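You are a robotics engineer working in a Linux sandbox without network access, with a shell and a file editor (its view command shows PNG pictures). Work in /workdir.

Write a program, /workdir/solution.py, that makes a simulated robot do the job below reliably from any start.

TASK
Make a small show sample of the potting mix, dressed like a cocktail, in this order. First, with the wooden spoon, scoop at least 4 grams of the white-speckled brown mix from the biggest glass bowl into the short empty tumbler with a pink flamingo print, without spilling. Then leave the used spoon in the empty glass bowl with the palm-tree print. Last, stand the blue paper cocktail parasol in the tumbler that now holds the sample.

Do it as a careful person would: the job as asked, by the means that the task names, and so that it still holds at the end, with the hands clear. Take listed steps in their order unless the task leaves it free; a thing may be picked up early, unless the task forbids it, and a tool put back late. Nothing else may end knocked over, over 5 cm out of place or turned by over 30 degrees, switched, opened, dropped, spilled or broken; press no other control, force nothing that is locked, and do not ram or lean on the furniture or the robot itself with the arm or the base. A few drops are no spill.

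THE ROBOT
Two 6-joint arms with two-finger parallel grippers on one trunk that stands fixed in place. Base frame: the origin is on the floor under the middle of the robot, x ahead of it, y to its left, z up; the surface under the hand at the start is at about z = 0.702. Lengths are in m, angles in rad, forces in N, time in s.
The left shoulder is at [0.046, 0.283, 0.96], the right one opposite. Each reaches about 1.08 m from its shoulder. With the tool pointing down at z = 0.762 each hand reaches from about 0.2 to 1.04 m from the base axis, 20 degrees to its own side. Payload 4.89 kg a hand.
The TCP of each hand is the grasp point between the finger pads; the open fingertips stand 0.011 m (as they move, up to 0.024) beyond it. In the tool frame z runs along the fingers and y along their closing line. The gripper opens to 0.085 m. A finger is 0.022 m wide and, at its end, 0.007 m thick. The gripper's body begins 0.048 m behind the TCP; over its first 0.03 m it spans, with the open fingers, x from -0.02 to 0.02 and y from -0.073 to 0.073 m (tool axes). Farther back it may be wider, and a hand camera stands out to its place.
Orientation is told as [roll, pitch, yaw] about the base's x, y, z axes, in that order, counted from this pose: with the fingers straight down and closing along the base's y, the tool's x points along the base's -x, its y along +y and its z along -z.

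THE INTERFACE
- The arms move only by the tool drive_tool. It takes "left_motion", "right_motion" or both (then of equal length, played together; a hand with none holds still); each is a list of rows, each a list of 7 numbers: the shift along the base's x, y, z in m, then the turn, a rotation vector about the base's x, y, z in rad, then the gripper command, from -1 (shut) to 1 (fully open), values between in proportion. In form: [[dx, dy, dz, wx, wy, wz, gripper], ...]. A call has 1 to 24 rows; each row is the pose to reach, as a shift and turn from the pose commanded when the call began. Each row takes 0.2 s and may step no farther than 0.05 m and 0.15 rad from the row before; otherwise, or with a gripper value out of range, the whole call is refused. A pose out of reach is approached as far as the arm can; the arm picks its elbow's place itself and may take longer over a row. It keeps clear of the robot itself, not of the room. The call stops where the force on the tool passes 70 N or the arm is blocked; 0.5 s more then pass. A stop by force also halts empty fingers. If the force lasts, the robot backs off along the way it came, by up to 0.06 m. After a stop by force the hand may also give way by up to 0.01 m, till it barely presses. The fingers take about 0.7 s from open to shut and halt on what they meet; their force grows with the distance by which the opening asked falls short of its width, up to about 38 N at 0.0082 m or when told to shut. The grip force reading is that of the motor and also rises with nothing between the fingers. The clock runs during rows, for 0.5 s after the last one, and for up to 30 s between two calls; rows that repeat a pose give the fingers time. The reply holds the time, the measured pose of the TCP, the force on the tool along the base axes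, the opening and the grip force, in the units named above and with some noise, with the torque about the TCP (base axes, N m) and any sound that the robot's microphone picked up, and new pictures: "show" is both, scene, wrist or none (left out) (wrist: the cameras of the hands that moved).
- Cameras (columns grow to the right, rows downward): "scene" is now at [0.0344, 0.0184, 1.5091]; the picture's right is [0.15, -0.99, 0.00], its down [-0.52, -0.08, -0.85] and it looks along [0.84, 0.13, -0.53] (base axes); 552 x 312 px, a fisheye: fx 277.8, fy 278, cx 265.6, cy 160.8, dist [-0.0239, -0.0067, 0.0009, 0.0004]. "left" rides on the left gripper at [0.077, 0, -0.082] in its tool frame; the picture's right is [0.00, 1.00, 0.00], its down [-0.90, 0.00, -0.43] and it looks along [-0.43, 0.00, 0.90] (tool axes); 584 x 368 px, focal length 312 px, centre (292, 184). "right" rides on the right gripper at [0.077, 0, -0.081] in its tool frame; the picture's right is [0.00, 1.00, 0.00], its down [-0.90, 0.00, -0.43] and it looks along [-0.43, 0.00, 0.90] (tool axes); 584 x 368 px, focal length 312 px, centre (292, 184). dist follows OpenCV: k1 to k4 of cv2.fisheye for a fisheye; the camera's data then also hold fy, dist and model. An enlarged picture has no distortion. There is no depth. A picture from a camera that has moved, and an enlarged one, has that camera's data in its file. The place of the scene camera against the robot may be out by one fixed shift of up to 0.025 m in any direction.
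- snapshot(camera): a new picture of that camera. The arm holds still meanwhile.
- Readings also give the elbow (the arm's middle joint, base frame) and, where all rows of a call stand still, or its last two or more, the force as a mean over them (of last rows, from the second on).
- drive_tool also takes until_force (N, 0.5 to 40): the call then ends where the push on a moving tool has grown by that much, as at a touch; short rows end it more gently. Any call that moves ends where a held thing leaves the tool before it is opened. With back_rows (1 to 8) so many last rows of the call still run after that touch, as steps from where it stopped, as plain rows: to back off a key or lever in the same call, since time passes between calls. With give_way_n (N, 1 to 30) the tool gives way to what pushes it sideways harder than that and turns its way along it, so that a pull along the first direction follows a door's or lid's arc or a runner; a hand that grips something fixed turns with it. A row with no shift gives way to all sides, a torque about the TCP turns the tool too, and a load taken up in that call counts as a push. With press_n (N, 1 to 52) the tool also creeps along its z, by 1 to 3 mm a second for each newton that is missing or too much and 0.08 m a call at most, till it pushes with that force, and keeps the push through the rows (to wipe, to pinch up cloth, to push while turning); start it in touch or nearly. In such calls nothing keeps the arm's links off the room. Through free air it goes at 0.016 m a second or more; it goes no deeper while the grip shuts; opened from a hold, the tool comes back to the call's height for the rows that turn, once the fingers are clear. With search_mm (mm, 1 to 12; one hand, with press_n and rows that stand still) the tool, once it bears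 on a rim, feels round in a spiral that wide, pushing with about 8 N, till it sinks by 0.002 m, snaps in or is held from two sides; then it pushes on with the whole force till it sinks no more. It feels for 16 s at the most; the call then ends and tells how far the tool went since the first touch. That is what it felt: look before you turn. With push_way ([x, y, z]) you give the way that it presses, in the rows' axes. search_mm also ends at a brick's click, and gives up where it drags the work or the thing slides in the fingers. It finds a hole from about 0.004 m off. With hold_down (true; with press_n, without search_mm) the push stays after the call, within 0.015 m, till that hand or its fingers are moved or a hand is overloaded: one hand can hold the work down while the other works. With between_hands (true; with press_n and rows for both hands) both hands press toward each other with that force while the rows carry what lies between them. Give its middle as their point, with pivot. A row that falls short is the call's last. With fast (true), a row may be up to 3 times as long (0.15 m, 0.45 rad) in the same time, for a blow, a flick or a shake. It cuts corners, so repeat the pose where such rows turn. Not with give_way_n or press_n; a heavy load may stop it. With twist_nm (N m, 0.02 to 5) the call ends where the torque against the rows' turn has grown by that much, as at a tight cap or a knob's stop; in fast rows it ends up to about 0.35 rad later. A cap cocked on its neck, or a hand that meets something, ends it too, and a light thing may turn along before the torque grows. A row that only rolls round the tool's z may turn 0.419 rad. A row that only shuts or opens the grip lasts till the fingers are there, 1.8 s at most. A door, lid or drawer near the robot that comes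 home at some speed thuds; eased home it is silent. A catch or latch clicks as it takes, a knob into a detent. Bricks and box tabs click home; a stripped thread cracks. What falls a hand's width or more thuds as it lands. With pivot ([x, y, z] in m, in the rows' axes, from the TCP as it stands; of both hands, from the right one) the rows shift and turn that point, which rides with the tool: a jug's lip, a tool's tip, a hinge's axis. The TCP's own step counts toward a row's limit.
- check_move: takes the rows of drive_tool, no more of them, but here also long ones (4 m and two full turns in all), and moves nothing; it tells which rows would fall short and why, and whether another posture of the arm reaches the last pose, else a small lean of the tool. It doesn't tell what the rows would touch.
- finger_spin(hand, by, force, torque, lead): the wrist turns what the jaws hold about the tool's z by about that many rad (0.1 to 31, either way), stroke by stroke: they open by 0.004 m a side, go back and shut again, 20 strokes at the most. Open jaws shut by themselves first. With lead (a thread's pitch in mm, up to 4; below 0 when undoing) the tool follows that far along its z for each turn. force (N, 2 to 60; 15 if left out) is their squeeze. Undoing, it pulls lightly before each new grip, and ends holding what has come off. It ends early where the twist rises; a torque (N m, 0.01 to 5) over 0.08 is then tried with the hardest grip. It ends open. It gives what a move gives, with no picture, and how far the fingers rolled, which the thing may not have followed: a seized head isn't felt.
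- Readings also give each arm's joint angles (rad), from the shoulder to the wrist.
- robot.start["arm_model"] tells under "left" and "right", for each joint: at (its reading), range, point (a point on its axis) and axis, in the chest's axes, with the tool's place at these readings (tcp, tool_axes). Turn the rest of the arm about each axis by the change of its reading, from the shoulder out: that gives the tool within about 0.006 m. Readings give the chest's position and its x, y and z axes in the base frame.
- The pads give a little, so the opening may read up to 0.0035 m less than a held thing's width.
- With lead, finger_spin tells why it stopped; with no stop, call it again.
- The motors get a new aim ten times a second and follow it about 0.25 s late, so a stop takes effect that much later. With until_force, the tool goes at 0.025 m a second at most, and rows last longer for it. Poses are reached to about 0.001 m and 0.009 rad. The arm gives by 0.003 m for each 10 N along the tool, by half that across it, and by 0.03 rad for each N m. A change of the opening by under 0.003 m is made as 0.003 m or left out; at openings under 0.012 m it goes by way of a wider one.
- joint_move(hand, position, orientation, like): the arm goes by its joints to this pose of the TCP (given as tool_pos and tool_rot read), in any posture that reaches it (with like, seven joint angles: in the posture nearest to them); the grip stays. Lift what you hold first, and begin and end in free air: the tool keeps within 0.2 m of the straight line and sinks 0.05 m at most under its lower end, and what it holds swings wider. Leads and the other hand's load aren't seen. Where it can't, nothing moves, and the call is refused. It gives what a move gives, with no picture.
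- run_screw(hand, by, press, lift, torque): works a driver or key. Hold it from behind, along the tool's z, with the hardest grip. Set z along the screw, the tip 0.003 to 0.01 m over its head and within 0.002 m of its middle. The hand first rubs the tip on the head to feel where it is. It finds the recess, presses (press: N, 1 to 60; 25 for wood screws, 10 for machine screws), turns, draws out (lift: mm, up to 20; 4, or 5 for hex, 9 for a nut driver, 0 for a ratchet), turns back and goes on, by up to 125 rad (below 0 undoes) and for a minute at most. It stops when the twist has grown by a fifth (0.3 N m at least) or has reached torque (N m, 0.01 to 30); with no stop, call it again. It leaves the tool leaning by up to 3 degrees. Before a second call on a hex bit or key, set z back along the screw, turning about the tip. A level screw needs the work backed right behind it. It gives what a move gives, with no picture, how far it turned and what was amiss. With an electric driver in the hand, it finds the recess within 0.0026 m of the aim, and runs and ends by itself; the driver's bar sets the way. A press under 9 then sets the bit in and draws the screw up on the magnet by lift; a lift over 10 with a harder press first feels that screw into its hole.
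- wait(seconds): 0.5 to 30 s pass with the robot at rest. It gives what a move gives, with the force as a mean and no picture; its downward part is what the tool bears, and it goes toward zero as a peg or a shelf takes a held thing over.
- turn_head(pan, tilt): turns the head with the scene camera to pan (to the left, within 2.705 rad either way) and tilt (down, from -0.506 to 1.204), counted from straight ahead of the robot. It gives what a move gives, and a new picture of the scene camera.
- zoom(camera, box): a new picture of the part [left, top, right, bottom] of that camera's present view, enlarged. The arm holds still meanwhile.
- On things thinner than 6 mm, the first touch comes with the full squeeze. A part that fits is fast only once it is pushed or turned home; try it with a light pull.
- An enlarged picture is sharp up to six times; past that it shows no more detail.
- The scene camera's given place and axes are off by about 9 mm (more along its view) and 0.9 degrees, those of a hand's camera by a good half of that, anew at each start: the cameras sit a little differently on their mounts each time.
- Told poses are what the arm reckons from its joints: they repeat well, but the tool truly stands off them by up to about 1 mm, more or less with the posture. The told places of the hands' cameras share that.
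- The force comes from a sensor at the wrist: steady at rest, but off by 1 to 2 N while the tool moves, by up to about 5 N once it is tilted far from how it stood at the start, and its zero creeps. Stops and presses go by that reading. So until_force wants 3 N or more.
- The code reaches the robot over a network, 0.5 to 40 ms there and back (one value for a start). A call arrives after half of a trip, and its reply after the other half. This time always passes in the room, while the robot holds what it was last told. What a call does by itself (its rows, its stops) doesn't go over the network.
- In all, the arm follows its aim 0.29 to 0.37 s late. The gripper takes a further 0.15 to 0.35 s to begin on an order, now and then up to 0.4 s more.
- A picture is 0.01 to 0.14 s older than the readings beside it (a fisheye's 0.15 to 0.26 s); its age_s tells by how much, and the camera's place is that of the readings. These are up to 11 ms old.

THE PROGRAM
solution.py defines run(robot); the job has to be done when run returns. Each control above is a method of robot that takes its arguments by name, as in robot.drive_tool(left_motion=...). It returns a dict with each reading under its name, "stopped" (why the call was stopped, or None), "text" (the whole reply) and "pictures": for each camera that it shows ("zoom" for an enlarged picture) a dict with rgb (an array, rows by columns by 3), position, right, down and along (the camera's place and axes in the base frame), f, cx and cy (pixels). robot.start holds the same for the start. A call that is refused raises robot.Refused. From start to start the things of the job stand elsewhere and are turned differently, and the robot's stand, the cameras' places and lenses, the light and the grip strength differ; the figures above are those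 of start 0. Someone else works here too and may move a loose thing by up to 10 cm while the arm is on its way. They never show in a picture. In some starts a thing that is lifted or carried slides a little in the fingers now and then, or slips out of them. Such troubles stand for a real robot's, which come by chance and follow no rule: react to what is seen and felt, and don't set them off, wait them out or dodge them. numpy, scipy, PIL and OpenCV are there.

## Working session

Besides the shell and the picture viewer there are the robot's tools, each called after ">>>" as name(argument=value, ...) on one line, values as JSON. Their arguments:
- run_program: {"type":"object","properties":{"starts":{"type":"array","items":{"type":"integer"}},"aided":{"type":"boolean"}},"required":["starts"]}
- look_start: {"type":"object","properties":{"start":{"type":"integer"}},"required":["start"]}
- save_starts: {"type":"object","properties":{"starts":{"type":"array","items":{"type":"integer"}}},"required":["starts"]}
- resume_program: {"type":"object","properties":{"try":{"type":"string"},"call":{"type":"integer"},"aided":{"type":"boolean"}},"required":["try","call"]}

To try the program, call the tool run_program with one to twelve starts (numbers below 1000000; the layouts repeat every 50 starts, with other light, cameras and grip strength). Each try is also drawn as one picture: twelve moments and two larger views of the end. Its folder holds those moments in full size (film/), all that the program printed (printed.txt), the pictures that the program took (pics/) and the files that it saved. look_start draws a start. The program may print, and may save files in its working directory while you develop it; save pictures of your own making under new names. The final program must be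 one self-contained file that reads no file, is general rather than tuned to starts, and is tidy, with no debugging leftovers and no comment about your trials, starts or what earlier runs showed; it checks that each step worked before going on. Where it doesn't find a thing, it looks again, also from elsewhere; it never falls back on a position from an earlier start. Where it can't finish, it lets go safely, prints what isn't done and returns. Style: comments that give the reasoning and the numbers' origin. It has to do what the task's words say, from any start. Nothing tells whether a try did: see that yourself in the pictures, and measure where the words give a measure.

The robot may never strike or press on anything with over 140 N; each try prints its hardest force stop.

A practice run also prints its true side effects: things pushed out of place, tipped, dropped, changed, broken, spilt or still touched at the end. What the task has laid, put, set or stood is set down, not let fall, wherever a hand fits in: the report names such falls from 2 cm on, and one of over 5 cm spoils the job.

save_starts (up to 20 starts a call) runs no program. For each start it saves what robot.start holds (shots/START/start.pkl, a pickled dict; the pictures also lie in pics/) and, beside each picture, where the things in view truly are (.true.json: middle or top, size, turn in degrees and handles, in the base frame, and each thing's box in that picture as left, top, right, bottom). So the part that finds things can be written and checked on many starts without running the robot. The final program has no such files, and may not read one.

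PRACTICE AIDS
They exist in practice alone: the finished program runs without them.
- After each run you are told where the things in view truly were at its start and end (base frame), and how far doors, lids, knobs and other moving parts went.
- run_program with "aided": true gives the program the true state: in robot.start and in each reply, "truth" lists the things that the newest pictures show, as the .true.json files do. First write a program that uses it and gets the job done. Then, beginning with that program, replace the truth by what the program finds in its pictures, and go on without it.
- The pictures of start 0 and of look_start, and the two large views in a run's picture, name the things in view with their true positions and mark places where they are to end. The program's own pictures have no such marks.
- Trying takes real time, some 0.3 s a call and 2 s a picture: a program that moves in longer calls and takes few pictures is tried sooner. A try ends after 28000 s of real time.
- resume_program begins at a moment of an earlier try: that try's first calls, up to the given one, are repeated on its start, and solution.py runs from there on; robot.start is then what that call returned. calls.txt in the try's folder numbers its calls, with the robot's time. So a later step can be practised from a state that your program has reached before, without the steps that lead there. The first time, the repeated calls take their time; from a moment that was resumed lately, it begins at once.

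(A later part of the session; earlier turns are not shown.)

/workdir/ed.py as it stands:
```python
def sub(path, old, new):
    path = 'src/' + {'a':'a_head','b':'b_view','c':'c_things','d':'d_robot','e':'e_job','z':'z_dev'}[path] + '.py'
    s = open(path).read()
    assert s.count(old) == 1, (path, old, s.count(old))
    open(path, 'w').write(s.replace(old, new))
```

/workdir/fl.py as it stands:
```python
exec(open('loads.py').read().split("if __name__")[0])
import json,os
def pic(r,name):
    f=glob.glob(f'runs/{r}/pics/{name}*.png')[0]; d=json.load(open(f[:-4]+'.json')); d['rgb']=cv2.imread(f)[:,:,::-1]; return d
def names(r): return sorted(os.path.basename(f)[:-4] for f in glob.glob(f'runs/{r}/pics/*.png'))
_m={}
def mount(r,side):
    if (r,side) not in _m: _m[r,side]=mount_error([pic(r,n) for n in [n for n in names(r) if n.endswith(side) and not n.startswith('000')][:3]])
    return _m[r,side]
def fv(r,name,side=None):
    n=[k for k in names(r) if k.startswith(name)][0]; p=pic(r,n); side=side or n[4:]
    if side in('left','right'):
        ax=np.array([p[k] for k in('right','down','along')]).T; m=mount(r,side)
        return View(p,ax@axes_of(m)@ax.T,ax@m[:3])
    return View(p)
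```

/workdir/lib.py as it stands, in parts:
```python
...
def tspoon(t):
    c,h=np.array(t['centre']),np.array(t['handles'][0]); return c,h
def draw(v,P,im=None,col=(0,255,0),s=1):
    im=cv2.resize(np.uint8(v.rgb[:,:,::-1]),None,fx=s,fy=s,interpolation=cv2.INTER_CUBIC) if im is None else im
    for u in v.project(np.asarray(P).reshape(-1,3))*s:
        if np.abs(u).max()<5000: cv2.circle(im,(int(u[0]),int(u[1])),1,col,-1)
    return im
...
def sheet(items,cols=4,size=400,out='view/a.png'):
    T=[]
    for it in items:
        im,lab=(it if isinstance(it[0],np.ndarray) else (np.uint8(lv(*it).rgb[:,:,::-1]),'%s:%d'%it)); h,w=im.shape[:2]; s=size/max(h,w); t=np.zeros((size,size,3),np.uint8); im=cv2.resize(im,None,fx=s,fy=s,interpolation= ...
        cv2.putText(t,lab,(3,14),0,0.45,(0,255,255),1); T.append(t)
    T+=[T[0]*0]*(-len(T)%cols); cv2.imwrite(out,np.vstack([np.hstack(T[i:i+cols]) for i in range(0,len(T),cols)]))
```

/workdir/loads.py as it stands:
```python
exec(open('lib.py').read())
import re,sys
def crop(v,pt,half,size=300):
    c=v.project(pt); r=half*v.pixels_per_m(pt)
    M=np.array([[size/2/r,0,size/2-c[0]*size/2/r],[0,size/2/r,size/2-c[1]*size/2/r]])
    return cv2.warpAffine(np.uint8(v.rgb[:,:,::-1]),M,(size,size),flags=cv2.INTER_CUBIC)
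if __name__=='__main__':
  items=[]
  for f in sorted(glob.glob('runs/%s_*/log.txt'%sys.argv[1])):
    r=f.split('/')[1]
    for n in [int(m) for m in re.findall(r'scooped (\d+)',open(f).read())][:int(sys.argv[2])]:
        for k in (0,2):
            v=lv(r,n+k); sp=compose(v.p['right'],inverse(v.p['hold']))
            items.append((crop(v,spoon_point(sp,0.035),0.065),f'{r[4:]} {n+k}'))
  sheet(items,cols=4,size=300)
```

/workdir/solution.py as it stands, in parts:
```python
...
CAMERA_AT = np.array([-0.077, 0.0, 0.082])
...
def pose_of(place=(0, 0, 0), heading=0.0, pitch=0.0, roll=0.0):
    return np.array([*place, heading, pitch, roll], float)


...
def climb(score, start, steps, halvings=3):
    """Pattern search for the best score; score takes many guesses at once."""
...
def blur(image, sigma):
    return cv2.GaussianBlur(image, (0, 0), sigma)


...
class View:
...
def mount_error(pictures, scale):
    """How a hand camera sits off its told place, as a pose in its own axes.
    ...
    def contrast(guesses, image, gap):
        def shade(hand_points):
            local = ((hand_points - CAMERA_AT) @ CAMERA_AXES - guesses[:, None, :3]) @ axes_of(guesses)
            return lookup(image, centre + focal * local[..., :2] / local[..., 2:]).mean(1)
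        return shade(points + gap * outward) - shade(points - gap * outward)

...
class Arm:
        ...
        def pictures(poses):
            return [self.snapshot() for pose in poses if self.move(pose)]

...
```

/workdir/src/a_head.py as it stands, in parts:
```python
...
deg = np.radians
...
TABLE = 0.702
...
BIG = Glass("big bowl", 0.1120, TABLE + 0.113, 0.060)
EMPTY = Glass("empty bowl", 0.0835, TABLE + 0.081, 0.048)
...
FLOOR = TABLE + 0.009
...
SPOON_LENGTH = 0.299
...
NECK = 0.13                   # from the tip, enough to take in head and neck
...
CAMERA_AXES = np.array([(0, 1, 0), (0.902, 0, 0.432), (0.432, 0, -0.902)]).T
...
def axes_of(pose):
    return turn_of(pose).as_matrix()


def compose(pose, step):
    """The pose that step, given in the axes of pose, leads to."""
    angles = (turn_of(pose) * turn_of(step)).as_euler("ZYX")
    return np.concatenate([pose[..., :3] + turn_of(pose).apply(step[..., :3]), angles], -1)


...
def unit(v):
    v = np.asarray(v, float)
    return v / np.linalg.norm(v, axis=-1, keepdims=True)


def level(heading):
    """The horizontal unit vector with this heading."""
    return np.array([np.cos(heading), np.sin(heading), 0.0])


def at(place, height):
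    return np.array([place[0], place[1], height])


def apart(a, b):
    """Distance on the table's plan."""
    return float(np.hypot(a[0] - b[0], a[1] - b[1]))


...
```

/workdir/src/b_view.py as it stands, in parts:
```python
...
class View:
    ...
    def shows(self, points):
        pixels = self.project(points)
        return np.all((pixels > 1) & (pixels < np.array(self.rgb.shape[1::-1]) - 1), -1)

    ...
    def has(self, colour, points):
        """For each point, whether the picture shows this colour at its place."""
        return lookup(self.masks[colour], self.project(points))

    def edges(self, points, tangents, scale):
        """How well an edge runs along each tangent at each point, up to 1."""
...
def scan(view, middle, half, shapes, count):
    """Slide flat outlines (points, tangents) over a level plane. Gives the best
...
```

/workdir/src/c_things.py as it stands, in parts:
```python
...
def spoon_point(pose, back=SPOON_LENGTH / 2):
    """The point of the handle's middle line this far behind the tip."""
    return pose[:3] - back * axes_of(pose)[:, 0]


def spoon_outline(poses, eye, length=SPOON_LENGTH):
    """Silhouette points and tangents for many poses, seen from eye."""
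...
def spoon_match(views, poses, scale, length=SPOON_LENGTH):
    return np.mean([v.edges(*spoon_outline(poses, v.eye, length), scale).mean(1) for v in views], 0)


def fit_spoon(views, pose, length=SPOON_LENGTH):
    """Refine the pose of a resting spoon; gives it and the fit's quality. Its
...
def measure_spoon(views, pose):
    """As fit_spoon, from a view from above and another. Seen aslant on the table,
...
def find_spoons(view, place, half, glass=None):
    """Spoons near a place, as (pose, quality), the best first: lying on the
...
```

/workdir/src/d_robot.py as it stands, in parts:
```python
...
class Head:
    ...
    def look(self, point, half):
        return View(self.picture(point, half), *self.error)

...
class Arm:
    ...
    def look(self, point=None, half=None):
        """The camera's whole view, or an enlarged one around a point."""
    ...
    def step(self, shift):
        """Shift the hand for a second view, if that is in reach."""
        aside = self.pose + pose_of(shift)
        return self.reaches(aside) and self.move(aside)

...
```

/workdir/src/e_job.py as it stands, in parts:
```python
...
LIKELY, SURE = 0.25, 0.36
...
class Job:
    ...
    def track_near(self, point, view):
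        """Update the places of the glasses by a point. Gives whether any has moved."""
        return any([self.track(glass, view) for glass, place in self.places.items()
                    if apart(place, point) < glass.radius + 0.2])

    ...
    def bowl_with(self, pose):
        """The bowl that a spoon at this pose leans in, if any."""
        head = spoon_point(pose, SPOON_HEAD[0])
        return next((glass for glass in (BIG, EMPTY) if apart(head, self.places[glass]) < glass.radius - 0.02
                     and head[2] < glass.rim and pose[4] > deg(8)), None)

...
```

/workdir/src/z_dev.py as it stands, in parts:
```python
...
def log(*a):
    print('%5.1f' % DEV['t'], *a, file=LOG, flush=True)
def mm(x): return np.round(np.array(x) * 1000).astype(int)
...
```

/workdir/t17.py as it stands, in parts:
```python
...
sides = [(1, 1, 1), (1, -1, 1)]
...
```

```bash
cd /workdir && cat > t22.py <<'E'
exec(open('fl.py').read())
for r in sys.argv[1:]:
    out=[]
    for f in sorted(glob.glob(f'runs/{r}/v*.pkl')):
        p=pickle.load(open(f,'rb'))
        if p['cam']=='head': continue
        # find raw picture
        out.append((p['cam'],p[p['cam']],p['rgb']))
    for side in('left','right'):
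        o=[x for x in out if x[0]==side][:3]
        for _,pose,rgb in o:
            for n in names(r):
                if n.endswith(side):
                    q=pic(r,n)
                    if q['rgb'].shape==rgb.shape and np.abs(q['rgb'].astype(int)-rgb).mean()<0.5:
                        ax=np.array([q[k] for k in('right','down','along')]).T
                        print(r,n,mm((np.array(q['position'])-pose[:3])@axes_of(pose)),np.degrees(Rotation.from_matrix((axes_of(pose)@CAMERA_AXES).T@ax).as_rotvec()))
E
python3 t22.py 058_start29 058_start69; ls shots | tr '\n' ' '
```

```text
058_start29 053_left [-76.1  -0.1  80.9] [0.008 0.028 0.079]
058_start29 063_left [-76.2  -0.   80.7] [0.121 0.036 0.046]
058_start29 075_left [-76.5   0.3  80.8] [ 0.081 -0.052  0.045]
058_start29 032_right [-72.   -0.1  72.2] [ 0.019 -0.06   0.046]
058_start29 035_right [-71.5  -0.   71.9] [ 0.115 -0.052 -0.002]
058_start29 039_right [-71.5  -0.2  71.4] [ 0.043 -0.022  0.013]
058_start69 051_left [-76.3  -0.2  81.1] [0.083 0.088 0.045]
058_start69 062_left [-76.7   0.1  80.9] [-0.021  0.022  0.053]
058_start69 073_left [-76.5   0.1  80.8] [-0.007  0.014  0.095]
058_start69 032_right [-74.1  -0.4  76.8] [0.071 0.042 0.123]
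058_start69 035_right [-73.9  -0.3  76.8] [0.057 0.06  0.088]
058_start69 038_right [-74.   -0.4  76.5] [0.077 0.087 0.063]
0 1 10 11 12 13 14 15 16 17 18 19 2 3 4 5 6 7 8 9 
```

```bash
cd /workdir && tail -9 solution.py > tail_survey.txt && cp src_bak5/* src/ && python3 - <<'E'
from ed import sub
sub('b','''def mount_error(pictures):
    """How a hand camera sits off its told place, as a pose in its own axes.
    The open fingers are the one thing in view whose place is known exactly.
    They are grey and the table is orange, so the most orange value of each
    pixel over several pictures leaves their silhouette."""''','''def mount_error(pictures, told):
    """How a camera sits off its told place on the hand, as a pose in its own axes.
    The open fingers are the one thing in view whose place is known exactly.
    They are grey and the table is orange, so the most orange value of each
    pixel over several pictures leaves their silhouette."""''')
sub('b','''    error = pose_of()
    for sigma''','''    error = pose_of()
    for sigma''')
sub('b','''0.0004, 0.004)):
        image = blur(warm, sigma)
        error, _ = climb(lambda g: contrast(g, image, gap), error, [gap, gap, gap, roll, 0, 0])
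    return error
''','''0.0004, 0.004)):
        image = blur(warm, sigma)
        error, _ = climb(lambda g: contrast(g, image, gap), error, [gap, gap, gap, roll, 0, 0])
    return error + pose_of((CAMERA_AT - told) @ CAMERA_AXES)
''')
sub('d','''        self.mount = mount_error(pictures)
''','''        self.mount = mount_error(pictures, (pictures[-1]["position"] - self.pose[:3]) @ axes_of(self.pose))
''')
sub('a','''CAMERA_AT = np.array([-0.077, 0.0, 0.082])
''','''CAMERA_AT = np.array([-0.077, 0.0, 0.082])  # give or take 0.01
''')
E
python3 - <<'E'
import pickle,numpy as np
from scipy.spatial.transform import Rotation as R
for s in range(20):
    d=pickle.load(open(f'/workdir/shots/{s}/start.pkl','rb')); o=[]
    for h in('left','right'):
        A=R.from_euler('xyz',d[h+'_tool_rot']).as_matrix(); p=d['pictures'][h]
        ax=A.T@np.array([p[k] for k in('right','down','along')]).T
        o.append(str(np.round((np.array(p['position'])-d[h+'_tool_pos'])@A*1000,1))+' f%.0f %.3f'%(p['f'],ax[0,2]))
    p=d['pictures']['scene']
    print(s,*o,np.round(p['f']),p['rgb'].shape)
E
```

```text
0 [-77.    0.6  80.8] f312 0.430 [-77.1   0.8  82. ] f312 0.432 278.0 (312, 552, 3)
1 [-76.3   0.4  80.7] f312 0.431 [-76.1  -0.1  81.8] f312 0.430 278.0 (312, 552, 3)
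2 [-77.5  -0.3  80.7] f312 0.431 [-77.6   0.4  82.1] f312 0.430 278.0 (312, 552, 3)
3 [-76.4   0.6  80.9] f312 0.431 [-76.3   0.3  81.8] f312 0.430 278.0 (312, 552, 3)
4 [-76.6   0.4  81.1] f312 0.430 [-76.2   0.   82. ] f312 0.429 278.0 (312, 552, 3)
5 [-77.    0.5  80.8] f312 0.431 [-77.    0.7  81.7] f312 0.431 278.0 (312, 552, 3)
6 [-77.3  -0.4  80.8] f312 0.429 [-77.4  -0.4  81.8] f312 0.429 278.0 (312, 552, 3)
7 [-76.4   0.4  80.9] f312 0.431 [-76.1  -0.1  81.8] f312 0.431 278.0 (312, 552, 3)
8 [-76.5  -0.4  81. ] f312 0.432 [-76.6  -0.7  81.8] f312 0.432 278.0 (312, 552, 3)
9 [-76.4   0.2  81. ] f312 0.430 [-76.2  -0.2  82.2] f312 0.429 278.0 (312, 552, 3)
10 [-76.8  -0.3  81. ] f312 0.431 [-75.   -0.8  78.3] f312 0.430 278.0 (312, 552, 3)
11 [-76.2   0.   80.7] f312 0.430 [-76.2  -0.2  82.1] f312 0.430 278.0 (312, 552, 3)
12 [-76.4   0.1  80.8] f312 0.429 [-76.1   0.2  81.9] f312 0.430 278.0 (312, 552, 3)
13 [-76.6  -0.4  81.3] f312 0.429 [-76.7  -0.5  81.9] f312 0.431 278.0 (312, 552, 3)
14 [-76.9   0.9  80.5] f312 0.430 [-76.7   0.8  82. ] f312 0.431 278.0 (312, 552, 3)
15 [-76.7  -0.3  80.9] f312 0.431 [-76.4  -0.4  81.9] f312 0.431 278.0 (312, 552, 3)
16 [-77.1   0.7  80.7] f312 0.430 [-76.5   0.7  82. ] f312 0.430 278.0 (312, 552, 3)
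17 [-77.6   0.4  80.6] f312 0.431 [-76.9   0.8  81.8] f312 0.431 278.0 (312, 552, 3)
18 [-76.7   0.3  80.6] f312 0.433 [-76.4   0.4  81.7] f312 0.432 278.0 (312, 552, 3)
19 [-77.    0.5  80.9] f312 0.429 [-76.7   0.8  81.8] f312 0.430 278.0 (312, 552, 3)
```

```bash
cd /workdir && python3 - <<'E'
s=open('fl.py').read()
s=s.replace("not n.startswith('000')][:3]])","not n.startswith('000')][:3]],CAMERA_AT)")
open('fl.py','w').write(s)
E
cat > t20.py <<'E'
exec(open('fl.py').read())
r='057_start25'; print([n for n in names(r) if n>'170'])
items=[(pic(r,n)['rgb'][:,:,::-1].copy(),n) for n in ('176','179','186','189')]
sheet(items,cols=2,size=584)
im=cv2.imread('view/a.png'); cv2.imwrite('view/a.png',np.vstack([im[i*584:i*584+368] for i in range(2)]))
E
python3 t20.py
```

```text
['176_right', '179_right', '182_zoom', '183_zoom', '186_right', '189_right', '192_right', '196_right', '199_right', '202_right', '206_right', '209_right', '211_zoom', '212_zoom', '215_right', '218_right', '222_right', '226_right', '230_right', '235_left', '239_right', '244_right', '248_right', '251_right', '255_left', '259_right', '264_right', '268_left']
```

View /workdir/view/a.png

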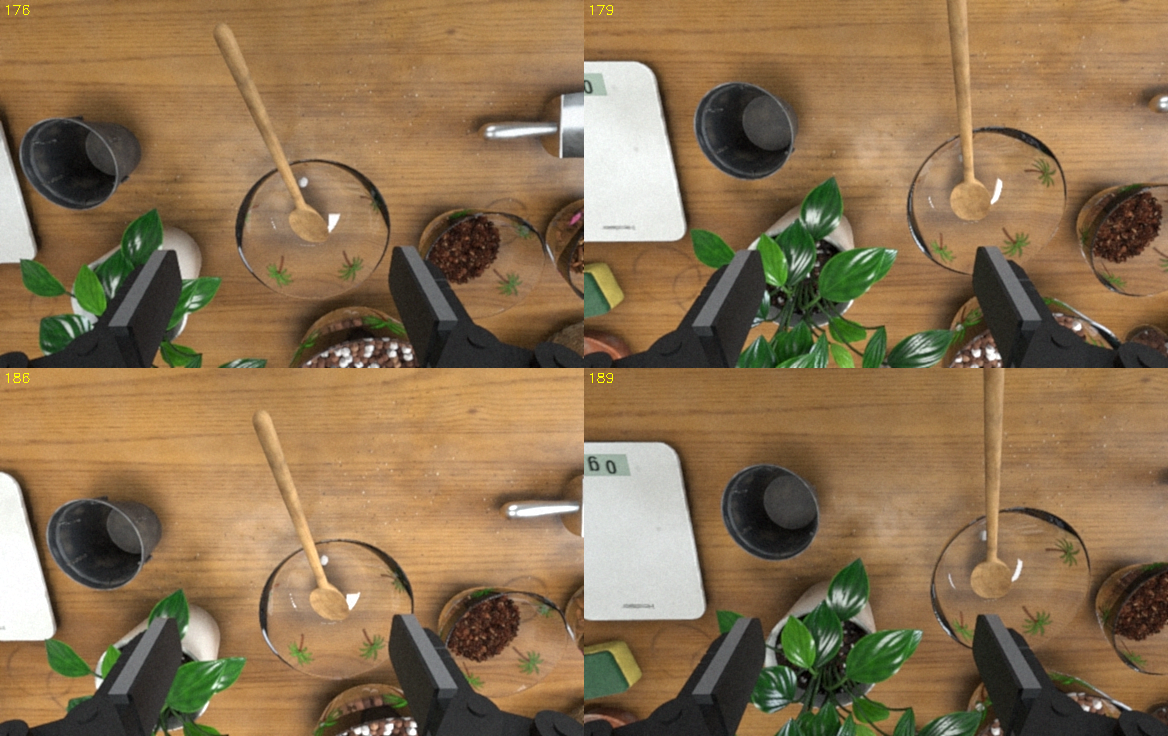

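```bash
cd /workdir && cat > t23.py <<'E'
exec(open('fl.py').read())
r='057_start25'; items=[]
c=np.array([0.675,-0.125,EMPTY.rim]); h=np.arctan2(c[1]+0.283,c[0]-0.046)+deg(5)
g=pose_of(at(c,FLOOR+0.002)+0.05*level(h),h,deg(32))
for a,b in (('176','179'),('186','189')):
    V=[fv(r,a),fv(r,b)]
    fits=[fit_spoon(V[:1],g),*find_spoons(V[0],g,0.15,EMPTY)]
    print([round(f[1],2) for f in fits]); pose,q=max(fits,key=lambda f:f[1])
    pose,q=measure_spoon(V,pose); print(mm(spoon_point(pose)),np.degrees(pose[3:]),q,[spoon_match([v],pose[None],0.002) for v in V])
    for v in V:
        P,T=spoon_outline(pose[None],v.eye); e=v.edges(P,T,0.002)[0]; print(np.round([e[:40].mean(),e[40:61].mean(),e[61:].mean(),v.shows(P).mean()],2),[np.round(v.edges(P,T,s).mean(),2) for s in (0.001,0.003,0.004)])
        items.append((draw(v,P,s=2)[:560,330:1000],a))
sheet(items,cols=2,size=600)
E
python3 t23.py
```

```text
[0.3, 0.22, 0.21, 0.16, 0.16, np.float32(0.13)]
[ 601.7 -156.4  783.4] [18.27  33.833 -0.   ] 0.3014410199142572 [array([0.325]), array([0.278])]
[0.24 0.46 0.35 1.  ] [np.float64(0.39), np.float64(0.31), np.float64(0.31)]
[0.2  0.41 0.3  0.95] [np.float64(0.33), np.float64(0.28), np.float64(0.29)]
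[0.28, np.float32(0.24), 0.21, 0.2, 0.15, 0.14]
[ 601.9 -156.3  783.9] [18.384 33.805  0.   ] 0.30010504915514125 [array([0.284]), array([0.316])]
[0.14 0.45 0.39 1.  ] [np.float64(0.33), np.float64(0.27), np.float64(0.28)]
[0.2  0.48 0.38 0.99] [np.float64(0.39), np.float64(0.3), np.float64(0.31)]
```

View /workdir/view/a.png

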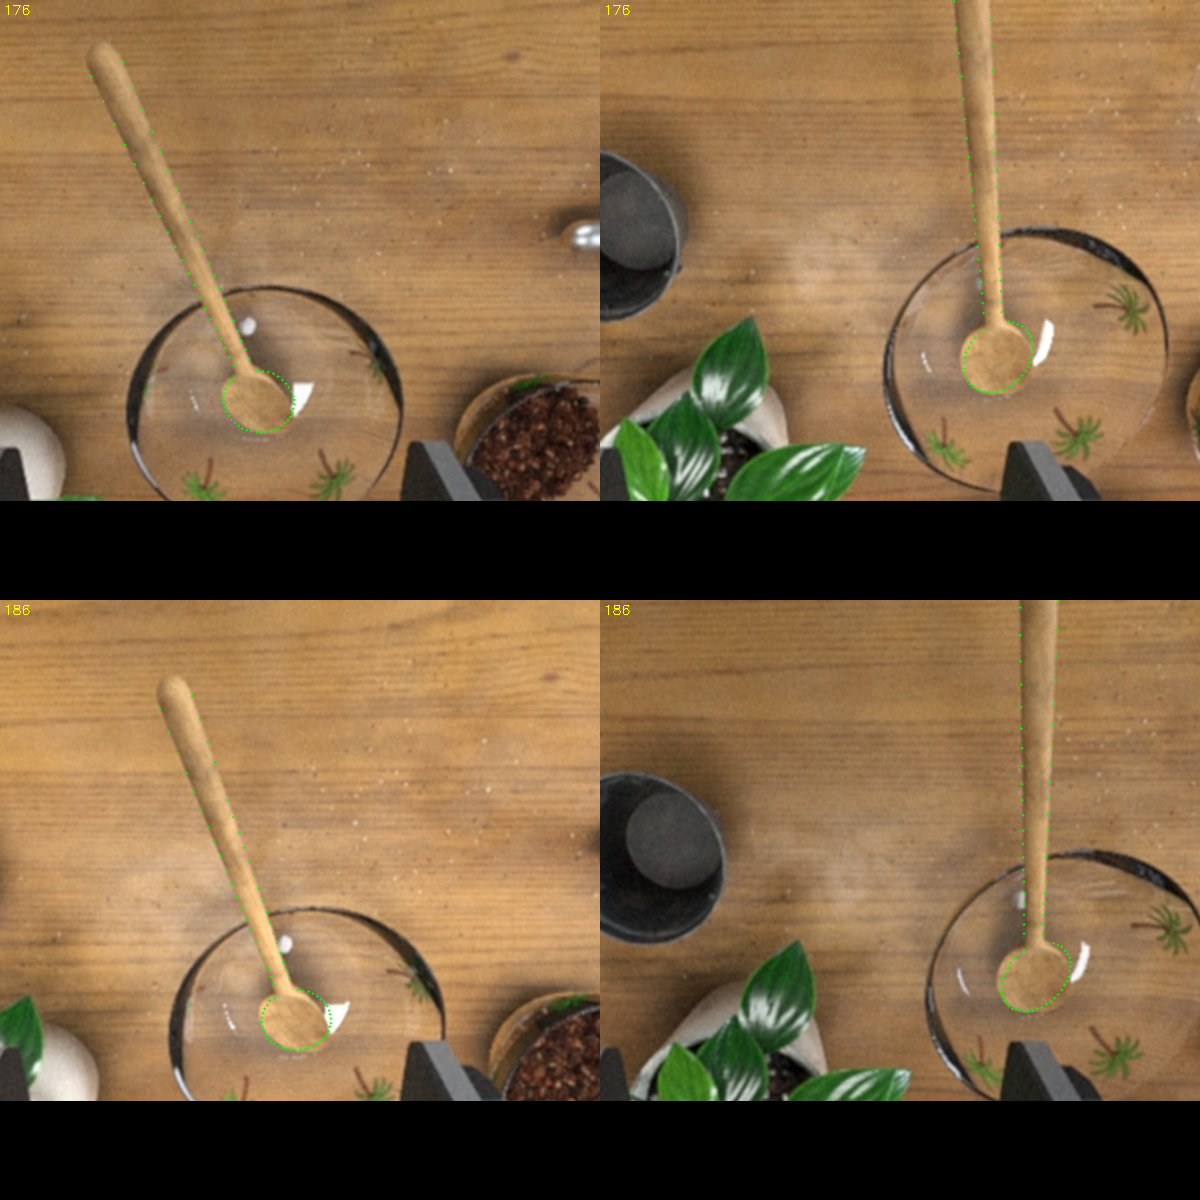

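```bash
cd /workdir && cat > t24.py <<'E'
exec(open('fl.py').read())
from multiprocessing import Pool
jobs=[]
for f in sorted(glob.glob('runs/04[456]_*/log.txt')):
    r=f.split('/')[1]
    for m in re.finditer(r'^ *[\d.]+ spoon (\d+) .* q ([\d.]+)',open(f).read(),re.M): jobs.append((r,int(m[1]),float(m[2])))
def work(j):
    r,n,_=j; rng=np.random.default_rng(n); V=[lv(r,n),lv(r,n+1)]; t=V[0].p['truth'][SN]; c,h=tspoon(t)
    d=unit(c-h); g=pose_of(c+0.1495*d,np.arctan2(d[1],d[0]),-np.arcsin(d[2]))
    pose,q=measure_spoon(V,g); P=V[0].p['places']
    where='B' if apart(pose,P['big bowl'])<0.11 and pose[4]>.1 else 'E' if pose[4]>.2 else 'T'
    F=[]
    for gl in (None,EMPTY,BIG):
        for p,q1 in find_spoons(V[0],c,0.2,gl):
            if np.linalg.norm(spoon_point(p)-c)>0.03:
                p2,q2=measure_spoon(V,p)
                if np.linalg.norm(spoon_point(p2)-c)>0.03: F.append((round(float(q2),2),round(float(q1),2),int(1000*np.linalg.norm(spoon_point(p2)-c))))
    return r,n,where,round(q,2),round(fit_spoon(V[:1],pose)[1],2),sorted(F)[::-1][:2]
with Pool(2) as p: R=p.map(work,jobs)
for w in 'TBE':
    print(w,'two',sorted(x[3] for x in R if x[2]==w)[:10],'one',sorted(x[4] for x in R if x[2]==w)[:10])
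print(len(R),sorted([(x[5][0],x[0],x[1],x[2]) for x in R if x[5]])[::-1][:14])
E
time python3 t24.py
```

```text
T two [0.46, 0.5, 0.51, 0.51, 0.51, 0.51, 0.52, 0.53, 0.53, 0.53] one [0.46, 0.48, 0.5, 0.52, 0.52, 0.53, 0.53, 0.53, 0.54, 0.54]
B two [0.38, 0.39, 0.42, 0.42, 0.44, 0.44, 0.45, 0.45, 0.45, 0.46] one [0.37, 0.4, 0.41, 0.41, 0.42, 0.44, 0.44, 0.44, 0.45, 0.45]
E two [0.35, 0.37, 0.38, 0.38, 0.39, 0.39, 0.4, 0.41, 0.41, 0.41] one [0.37, 0.38, 0.38, 0.39, 0.4, 0.41, 0.41, 0.41, 0.42, 0.42]
128 [((0.43, 0.39, 332), '046_start113', 66, 'B'), ((0.42, 0.26, 331), '044_start11', 35, 'B'), ((0.41, 0.38, 336), '045_start66', 47, 'B'), ((0.41, 0.27, 333), '044_start11', 47, 'B'), ((0.4, 0.38, 335), '045_start66', 32, 'B'), ((0.4, 0.35, 334), '045_start66', 17, 'B'), ((0.4, 0.29, 329), '045_start11', 17, 'B'), ((0.39, 0.36, 329), '046_start110', 47, 'B'), ((0.37, 0.38, 324), '046_start102', 32, 'B'), ((0.37, 0.35, 326), '045_start57', 32, 'B'), ((0.37, 0.32, 344), '045_start58', 17, 'B'), ((0.36, 0.4, 329), '046_start102', 17, 'B'), ((0.36, 0.39, 333), '044_start56', 17, 'B'), ((0.35, 0.29, 328), '044_start54', 47, 'B')]
real	5m48.393s
user	11m26.972s
sys	0m3.204s
```

```bash
cd /workdir && cat > t25.py <<'E'
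exec(open('fl.py').read())
items=[]
for r,n in (('046_start113',66),('045_start66',47),('046_start102',17)):
    V=[lv(r,n),lv(r,n+1)]; t=V[0].p['truth'][SN]; c,h=tspoon(t); F=[]
    for gl in (None,EMPTY,BIG):
        for p,q1 in find_spoons(V[0],c,0.2,gl):
            if np.linalg.norm(spoon_point(p)-c)>0.03 and q1>0.25:
                p2,q2=measure_spoon(V,p); F.append((q2,q1,gl and gl.name,p2))
    q2,q1,gl,p2=max(F,key=lambda f:f[0]); print(r,n,q2,q1,gl,p2)
    for v in V: items.append((draw(v,spoon_outline(p2[None],v.eye)[0]),r))
sheet(items,cols=2,size=584)
im=cv2.imread('view/a.png'); cv2.imwrite('view/a.png',np.vstack([im[i*584:i*584+368] for i in range(3)]))
E
python3 t25.py
```

```text
046_start113 66 0.43614724735429883 0.41938390372877155 empty bowl [ 0.919 -0.092  0.747  0.277  0.378  0.   ]
045_start66 47 0.4091727658624653 0.3803532 None [ 0.975 -0.162  0.732  2.988 -0.306  0.   ]
046_start102 17 0.466566036425461 0.35582537068734715 empty bowl [ 1.004 -0.095  0.756  0.272  0.36   0.   ]
```

View /workdir/view/a.png

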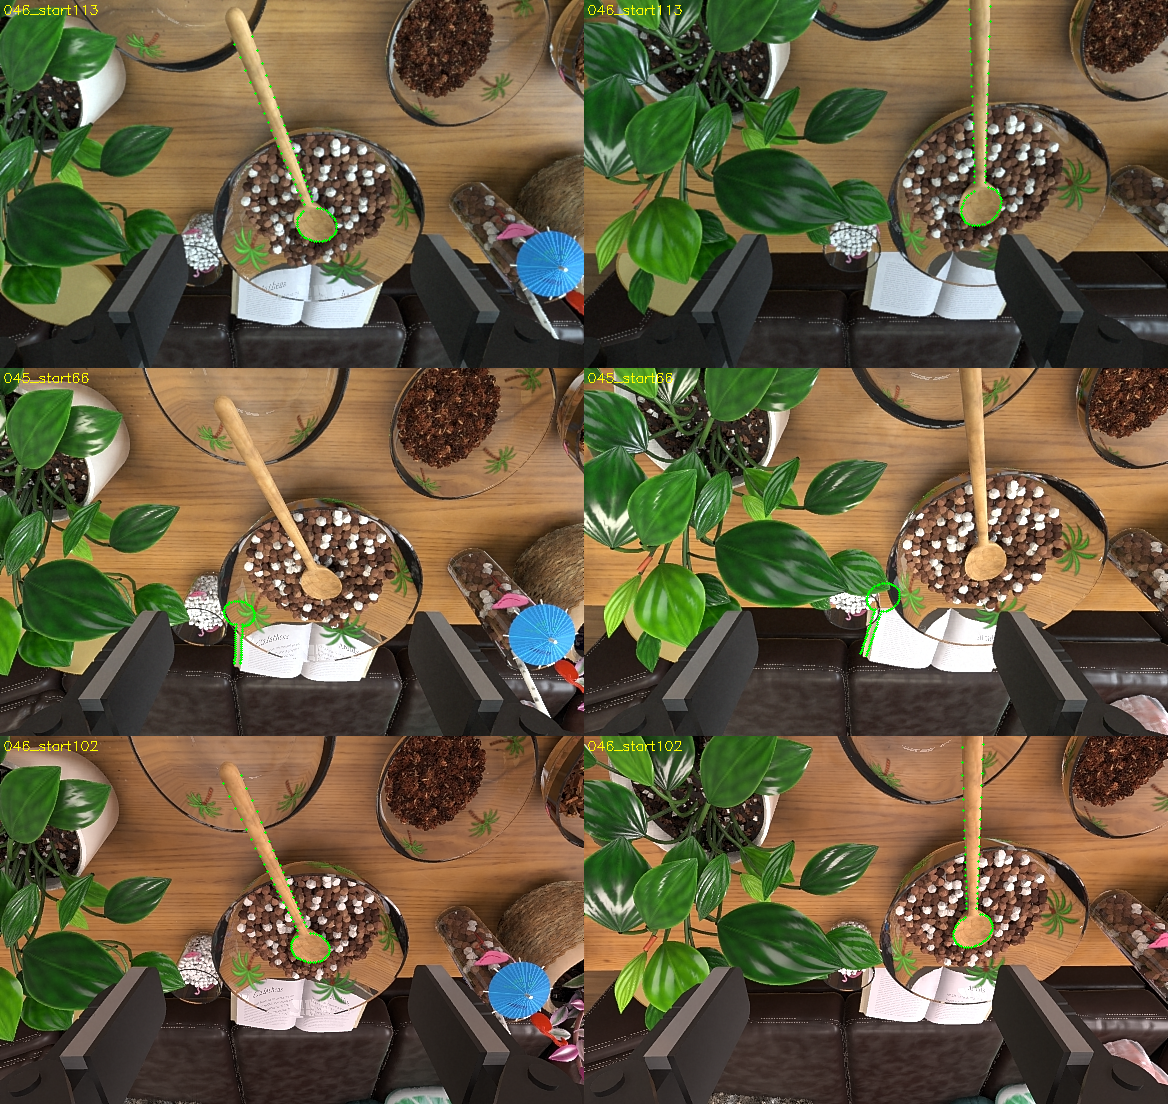

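```bash
cd /workdir && python3 - <<'E'
from ed import sub
sub('c','''def fit_spoon(views, pose, length=SPOON_LENGTH):
    """Refine the pose of a resting spoon; gives it and the fit's quality. Its
    height and pitch stay as they are unless there are two views to tell them."""
    to_tip = pose_of((length / 2, 0, 0))
''','''def fit_spoon(views, pose):
    """Refine the pose of a resting spoon; gives it and the fit's quality. Its
    height and pitch stay as they are unless there are two views to tell them."""
    to_tip = pose_of((SPOON_LENGTH / 2, 0, 0))
''')
sub('c','''compose(g, to_tip), scale, length), best, steps)
    return compose(best, to_tip), quality
''','''compose(g, to_tip), scale), best, steps)
    pose = compose(best, to_tip)
    # Other things can have such an outline, but not the colour as well.
    line = spoon_point(pose, np.linspace(0.01, SPOON_LENGTH)[:, None])
    wood = min(view.has("wood", line).mean() for view in views)
    return pose, quality * min(1, wood / 0.6)
''')
sub('c','''def spoon_match(views, poses, scale, length=SPOON_LENGTH):
    return np.mean([v.edges(*spoon_outline(poses, v.eye, length), scale).mean(1) for v in views], 0)''','''def spoon_match(views, poses, scale):
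    return np.mean([v.edges(*spoon_outline(poses, v.eye), scale).mean(1) for v in views], 0)''')
sub('c','''    fits = []
    for spot, k in scan(view, middle, half, shapes, 5):
        pose, quality = fit_spoon([view], poses[k] + pose_of(spot))
        # Other things can have such an outline, but not the colour as well.
        wood = view.has("wood", spoon_point(pose, np.linspace(0.01, NECK)[:, None])).mean()
        fits.append((pose, quality * min(1, wood / 0.7)))
''','''    fits = [fit_spoon([view], poses[k] + pose_of(spot)) for spot, k in scan(view, middle, half, shapes, 5)]
''')
E
cat >> t24.py <<'E'
for w in 'TE': print(w,sorted([(x[5][0],x[0],x[1]) for x in R if x[5] and x[2]==w])[::-1][:5])
E
sed -i 's/with Pool(2) as p: R=p.map(work,jobs)/cv2.setNumThreads(1)\nwith Pool(2) as p: R=p.map(work,jobs[::2]+jobs[1::6])/' t24.py; time OMP_NUM_THREADS=1 OPENBLAS_NUM_THREADS=1 python3 t24.py
```

```text
T two [np.float32(0.46), 0.46, 0.5, 0.51, 0.51, 0.51, 0.52, 0.53, 0.54, 0.54] one [np.float32(0.45), 0.46, 0.48, 0.5, 0.53, 0.53, 0.54, 0.54, 0.55, 0.55]
B two [0.38, 0.42, 0.44, 0.45, 0.45, 0.47, 0.47, 0.47, 0.47, 0.47] one [0.37, 0.41, 0.42, 0.44, 0.44, 0.45, 0.46, 0.46, 0.46, 0.47]
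E two [0.37, 0.38, 0.39, 0.41, 0.41, 0.42, 0.42, 0.42, 0.43, 0.43] one [0.38, 0.39, 0.41, 0.41, 0.41, 0.42, 0.42, 0.44, 0.44, 0.44]
86 [((0.43, 0.41, 332), '046_start113', 66, 'B'), ((0.4, 0.37, 335), '045_start66', 32, 'B'), ((0.37, 0.38, 326), '045_start57', 32, 'B'), ((0.37, 0.31, 344), '045_start58', 17, 'B'), ((0.35, 0.36, 328), '044_start54', 47, 'B'), ((0.35, 0.35, 324), '046_start102', 32, 'B'), ((0.34, 0.37, 329), '046_start102', 17, 'B'), ((0.33, 0.34, 330), '044_start56', 32, 'B'), ((0.29, 0.43, 90), '044_start10', 32, 'B'), ((0.27, 0.26, 69), '044_start62', 15, 'T'), ((0.26, 0.27, 152), '046_start102', 40, 'E'), ((0.26, 0.22, 182), '045_start69', 70, 'E'), ((0.25, 0.28, 121), '044_start54', 32, 'B'), ((0.24, 0.39, 65), '044_start8', 17, 'B')]
T [((0.27, 0.26, 69), '044_start62', 15), ((0.21, 0.25, 151), '046_start109', 18), ((0.21, 0.24, 151), '046_start109', 28), ((0.2, 0.21, 77), '046_start110', 8), ((0.17, 0.23, 132), '044_start14', 15)]
E [((0.26, 0.27, 152), '046_start102', 40), ((0.26, 0.22, 182), '045_start69', 70), ((0.24, 0.31, 185), '044_start8', 40), ((0.24, 0.23, 183), '045_start58', 55), ((0.24, 0.22, 156), '044_start7', 40)]
real	3m45.777s
user	7m19.784s
sys	0m1.657s
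```

```bash
cd /workdir && cat > t25.py <<'E'
exec(open('fl.py').read())
items=[]
for r,n in (('046_start113',66),('045_start57',32),('046_start102',40)):
    V=[lv(r,n),lv(r,n+1)]; t=V[0].p['truth'][SN]; c,h=tspoon(t); F=[]
    for gl in (None,EMPTY,BIG):
        for p,q1 in find_spoons(V[0],c,0.2,gl):
            if np.linalg.norm(spoon_point(p)-c)>0.03 and q1>0.22:
                p2,q2=measure_spoon(V,p)
                if np.linalg.norm(spoon_point(p2)-c)>0.03: F.append((q2,q1,gl and gl.name,p2,fit_spoon(V,p)[0]))
    q2,q1,gl,p2,p3=max(F,key=lambda f:f[0]); print(r,n,q2,q1,gl,p2,p3)
    for v in V: items.append((draw(v,spoon_outline(p3[None],v.eye)[0],col=(255,0,255)),r))
sheet(items,cols=2,size=584)
im=cv2.imread('view/a.png'); cv2.imwrite('view/a.png',np.vstack([im[i*584:i*584+368] for i in range(3)]))
E
python3 t25.py
```

```text
046_start113 66 0.4277762806578407 0.4077804 None [ 0.923 -0.214  0.729  2.993 -0.282  0.   ] [ 0.923 -0.214  0.729  2.993 -0.282  0.   ]
045_start57 32 0.36615644208861686 0.3773131 None [ 1.02  -0.216  0.737  3.026 -0.282  0.   ] [ 1.02  -0.216  0.737  3.026 -0.282  0.   ]
046_start102 40 0.2595059530189543 0.27486544306873173 None [ 0.653 -0.2    0.793  2.479 -0.26   0.   ] [ 0.653 -0.2    0.793  2.479 -0.26   0.   ]
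```

View /workdir/view/a.png

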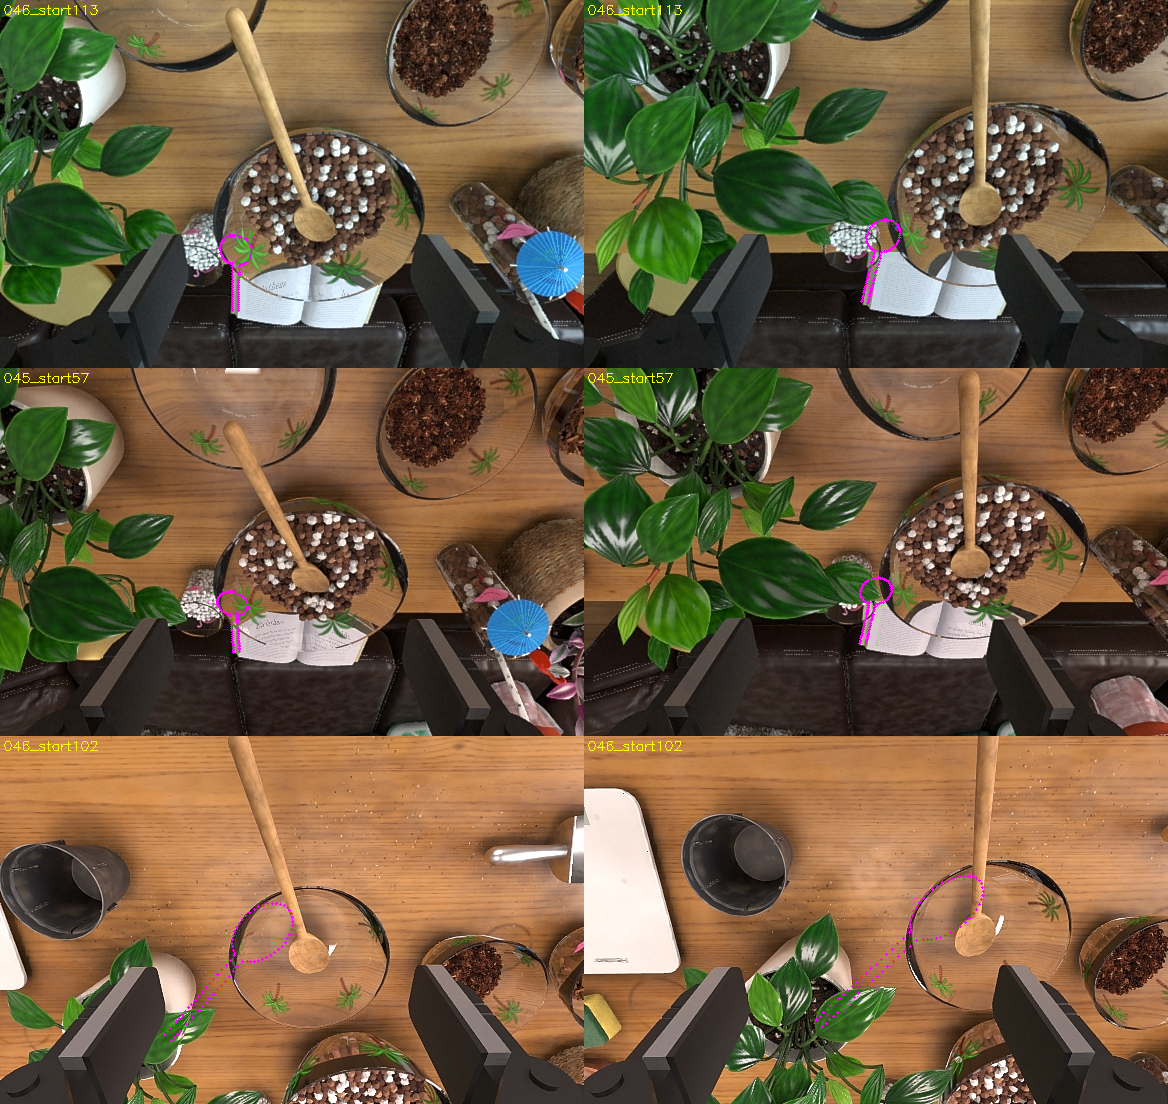

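```bash
cd /workdir && python3 - <<'E'
from ed import sub
sub('c','''    # Other things can have such an outline, but not the colour as well.
    line = spoon_point(pose, np.linspace(0.01, SPOON_LENGTH)[:, None])
    wood = min(view.has("wood", line).mean() for view in views)
    return pose, quality * min(1, wood / 0.6)
''','''    # Other things can have such an outline, but not its colour and height as well.
    line = spoon_point(pose, np.linspace(0.01, SPOON_LENGTH)[:, None])
    wood = min(view.has("wood", line).mean() for view in views)
    return pose, quality * min(1, wood / 0.6) * (line[:, 2].min() > TABLE - 0.03)
''')
sub('e','''        """Measure the resting spoon from two sides. Gives those views."""
''','''        """Measure the resting spoon from two sides. Gives those views."""
        def credit(fit):
            """In the empty bowl it is wood on wood with no shadow beside it, and
            shows faintly. So a fit right where it was left needs less proof."""
            stayed = self.spoon is not None and apart(spoon_point(fit[0]), spoon_point(self.spoon)) < 0.02
            return fit[1] + 0.08 * stayed

''')
sub('e','''            fits = [fit_spoon(views, guess), *find_spoons(views[0], guess, 0.15, self.bowl_with(guess))]
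            pose, quality = max(fits, key=lambda fit: fit[1])
            # A step across the handle shows how high each part of it is.
            across = level(pose[3] + np.pi / 2)
            if quality > LIKELY and self.right.step(-0.1 * across * np.sign(across @ (1, 1, 0))):
                views.append(self.right.look())
                pose, quality = measure_spoon(views, pose)
                # Clutter seldom fits in both views, so a little less will do.
                if quality > SURE - 0.05:
                    self.spoon = pose
                    self.track_near(spoon_point(pose), views[0])
                    return views
''','''            fit = max(fit_spoon(views, guess), *find_spoons(views[0], guess, 0.15, self.bowl_with(guess)), key=credit)
            # A step across the handle shows how high each part of it is.
            across = level(fit[0][3] + np.pi / 2)
            if credit(fit) > LIKELY and self.right.step(-0.1 * across * np.sign(across @ (1, 1, 0))):
                views.append(self.right.look())
                fit = measure_spoon(views, fit[0])
                # Clutter seldom fits in both views, so a little less will do.
                if credit(fit) > SURE - 0.05:
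                    self.spoon = fit[0]
                    self.track_near(spoon_point(self.spoon), views[0])
                    return views
''')
E
cat runs/057_start21/printed.txt; awk '$1>165' runs/057_start21/calls.txt | awk '{k=$4; if(k==p){n++}else{ if(p!="")printf("%s%s%s ",s,substr(p,1,3),n>1?"x"n:""); s=$1"("int($2)")"; n=1}; p=k}' | fold -w 200
```

```text
Done.
166(256)dri 167(256)che 168(258)dri 169(258)sna 170(259)che 171(260)dri 172(261)sna 173(261)chex2 175(263)dri 176(263)zoo 177(265)dri 178(265)zoo 179(266)dri 180(266)zoo 181(267)dri 182(267)zoo 183(26
8)dri 184(268)zoo 185(270)dri 186(270)zoo 187(273)drix3 190(281)zoo 191(283)dri 192(283)zoo 193(287)drix3 196(291)che 197(293)dri 198(293)sna 199(293)che 200(295)dri 201(295)sna 202(298)dri 203(298)zo
ox2 205(298)che 206(302)dri 207(302)zoo 208(302)che 209(303)dri 210(303)zoo 211(304)chex2 213(306)dri 214(306)zoo 215(307)dri 216(307)zoo 217(308)dri 218(308)zoo 219(310)drix3 222(313)chex2 224(316)dr
i 225(316)che 226(319)dri 227(319)zoo 228(324)dri 229(324)zoox2 231(324)che 232(328)dri 233(328)zoo 234(328)che 235(329)dri 236(329)zoo 237(329)sna 238(329)chex2 240(334)drix3 243(343)zoo 244(344)dri 
245(344)zoo 246(345)dri 247(345)zoo 248(347)drix3 251(351)chex2 253(355)drix3 256(363)che 257(365)dri 258(365)zoo 259(365)che 260(367)dri 261(367)zoo 262(367)sna 263(367)chex2 265(372)dri 266(372)zoo 
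267(373)dri 268(373)zoo 269(375)dri 270(375)zoo 271(376)drix3 274(380)zoo 275(380)chex39 314(386)drix5 319(397)che 320(402)drix2 322(406)zoo 323(406)che 324(407)dri 325(407)zoo 326(408)sna 327(408)che
x2 329(412)dri 330(412)zoo 331(413)dri 332(413)zoo 333(414)dri 334(414)zoo 335(416)drix3 338(420)chex2 340(422)dri 341(422)che 342(427)dri 343(427)zoo 344(427)che 345(428)dri 346(428)zoo 347(429)sna 3
48(429)chex2 350(433)dri 351(433)zoo 352(434)dri 353(434)zoo 354(435)dri 355(435)zoo 356(437)drix3 359(440)che 360(446)dri 361(446)zoo 362(446)che 363(447)dri 364(447)zoo 365(447)sna 366(448)chex2 368
(451)dri 369(451)zoo 370(452)dri 371(453)zoo 372(454)dri 373(454)zoo 374(455)drix3 377(459)chex2 379(463)drix2 381(467)zoo 382(467)sna 383(468)dri 384(468)zoo 385(468)sna 386(469)drix4 390(475)che 391
(479)dri 392(479)zoo 393(479)che 394(480)dri 395(480)zoox2 
```

View /workdir/runs/057_start21/film.png

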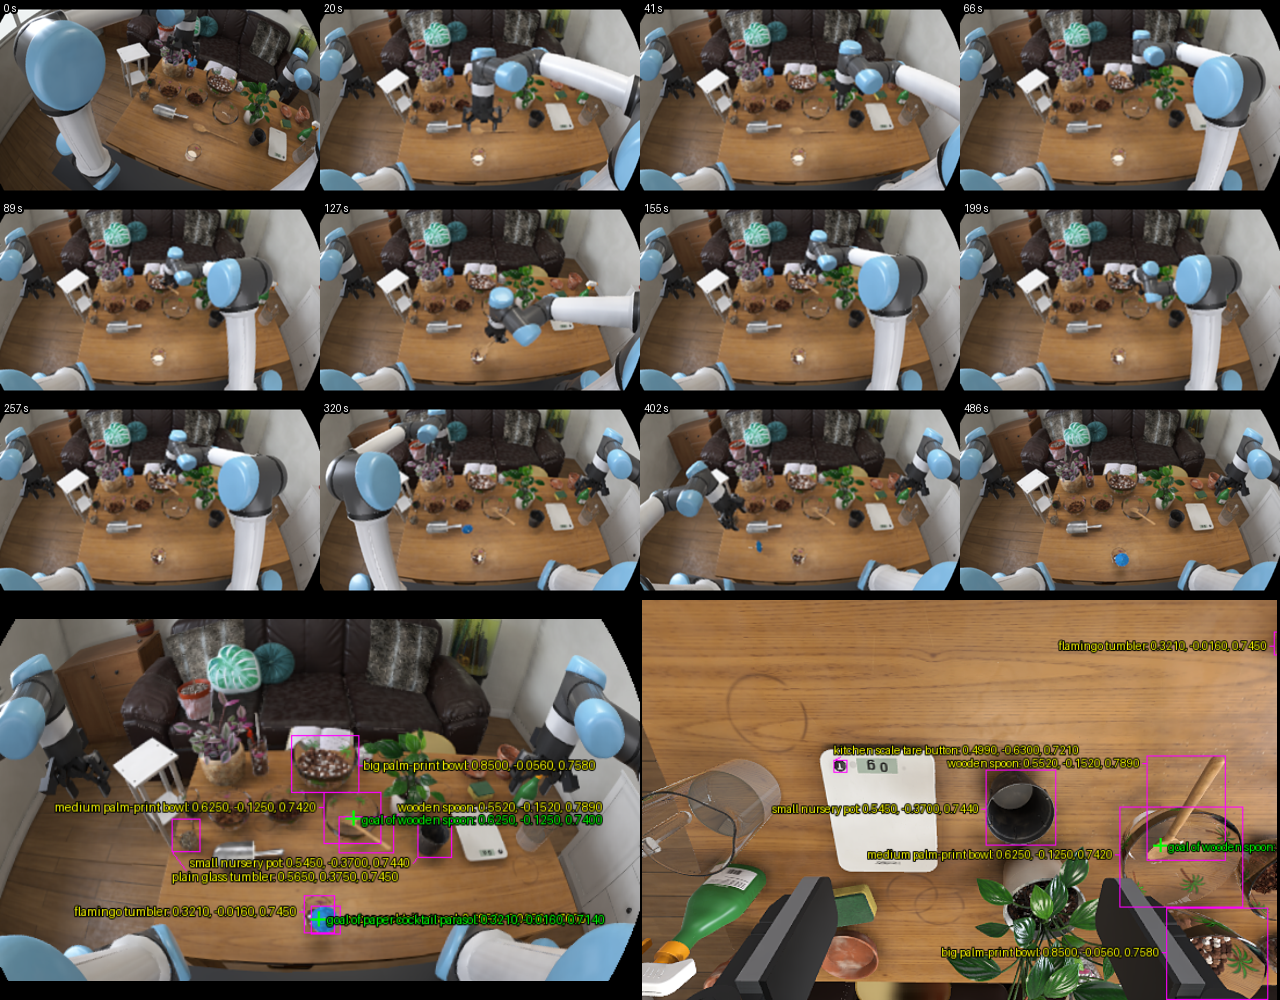

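```bash
cd /workdir && cat > t20.py <<'E'
exec(open('fl.py').read())
r='057_start21'; N=[n for n in names(r) if n>'205']; print(N)
items=[(pic(r,n)['rgb'][:,:,::-1].copy(),n) for n in N]
sheet(items,cols=8,size=190)
E
python3 t20.py
```

```text
['206_zoom', '208_zoom', '210_zoom', '212_zoom', '214_zoom', '217_zoom', '221_zoom', '223_zoom', '230_right', '233_right', '235_zoom', '236_zoom', '239_zoom', '243_zoom', '247_zoom', '249_zoom', '251_zoom', '261_zoom', '263_zoom', '264_zoom', '267_zoom', '270_zoom', '271_left', '278_zoom', '280_zoom', '282_zoom', '294_zoom', '297_zoom', '298_left', '302_zoom', '304_zoom', '306_zoom', '311_zoom', '360_zoom', '363_zoom', '364_left', '368_zoom', '370_zoom', '372_zoom', '382_zoom', '385_zoom', '386_left', '390_zoom', '392_zoom', '394_zoom', '400_zoom', '403_zoom', '404_left', '409_zoom', '411_zoom', '413_zoom', '421_zoom', '422_left', '424_zoom', '425_left', '433_zoom', '436_zoom', '437_zoom']
```

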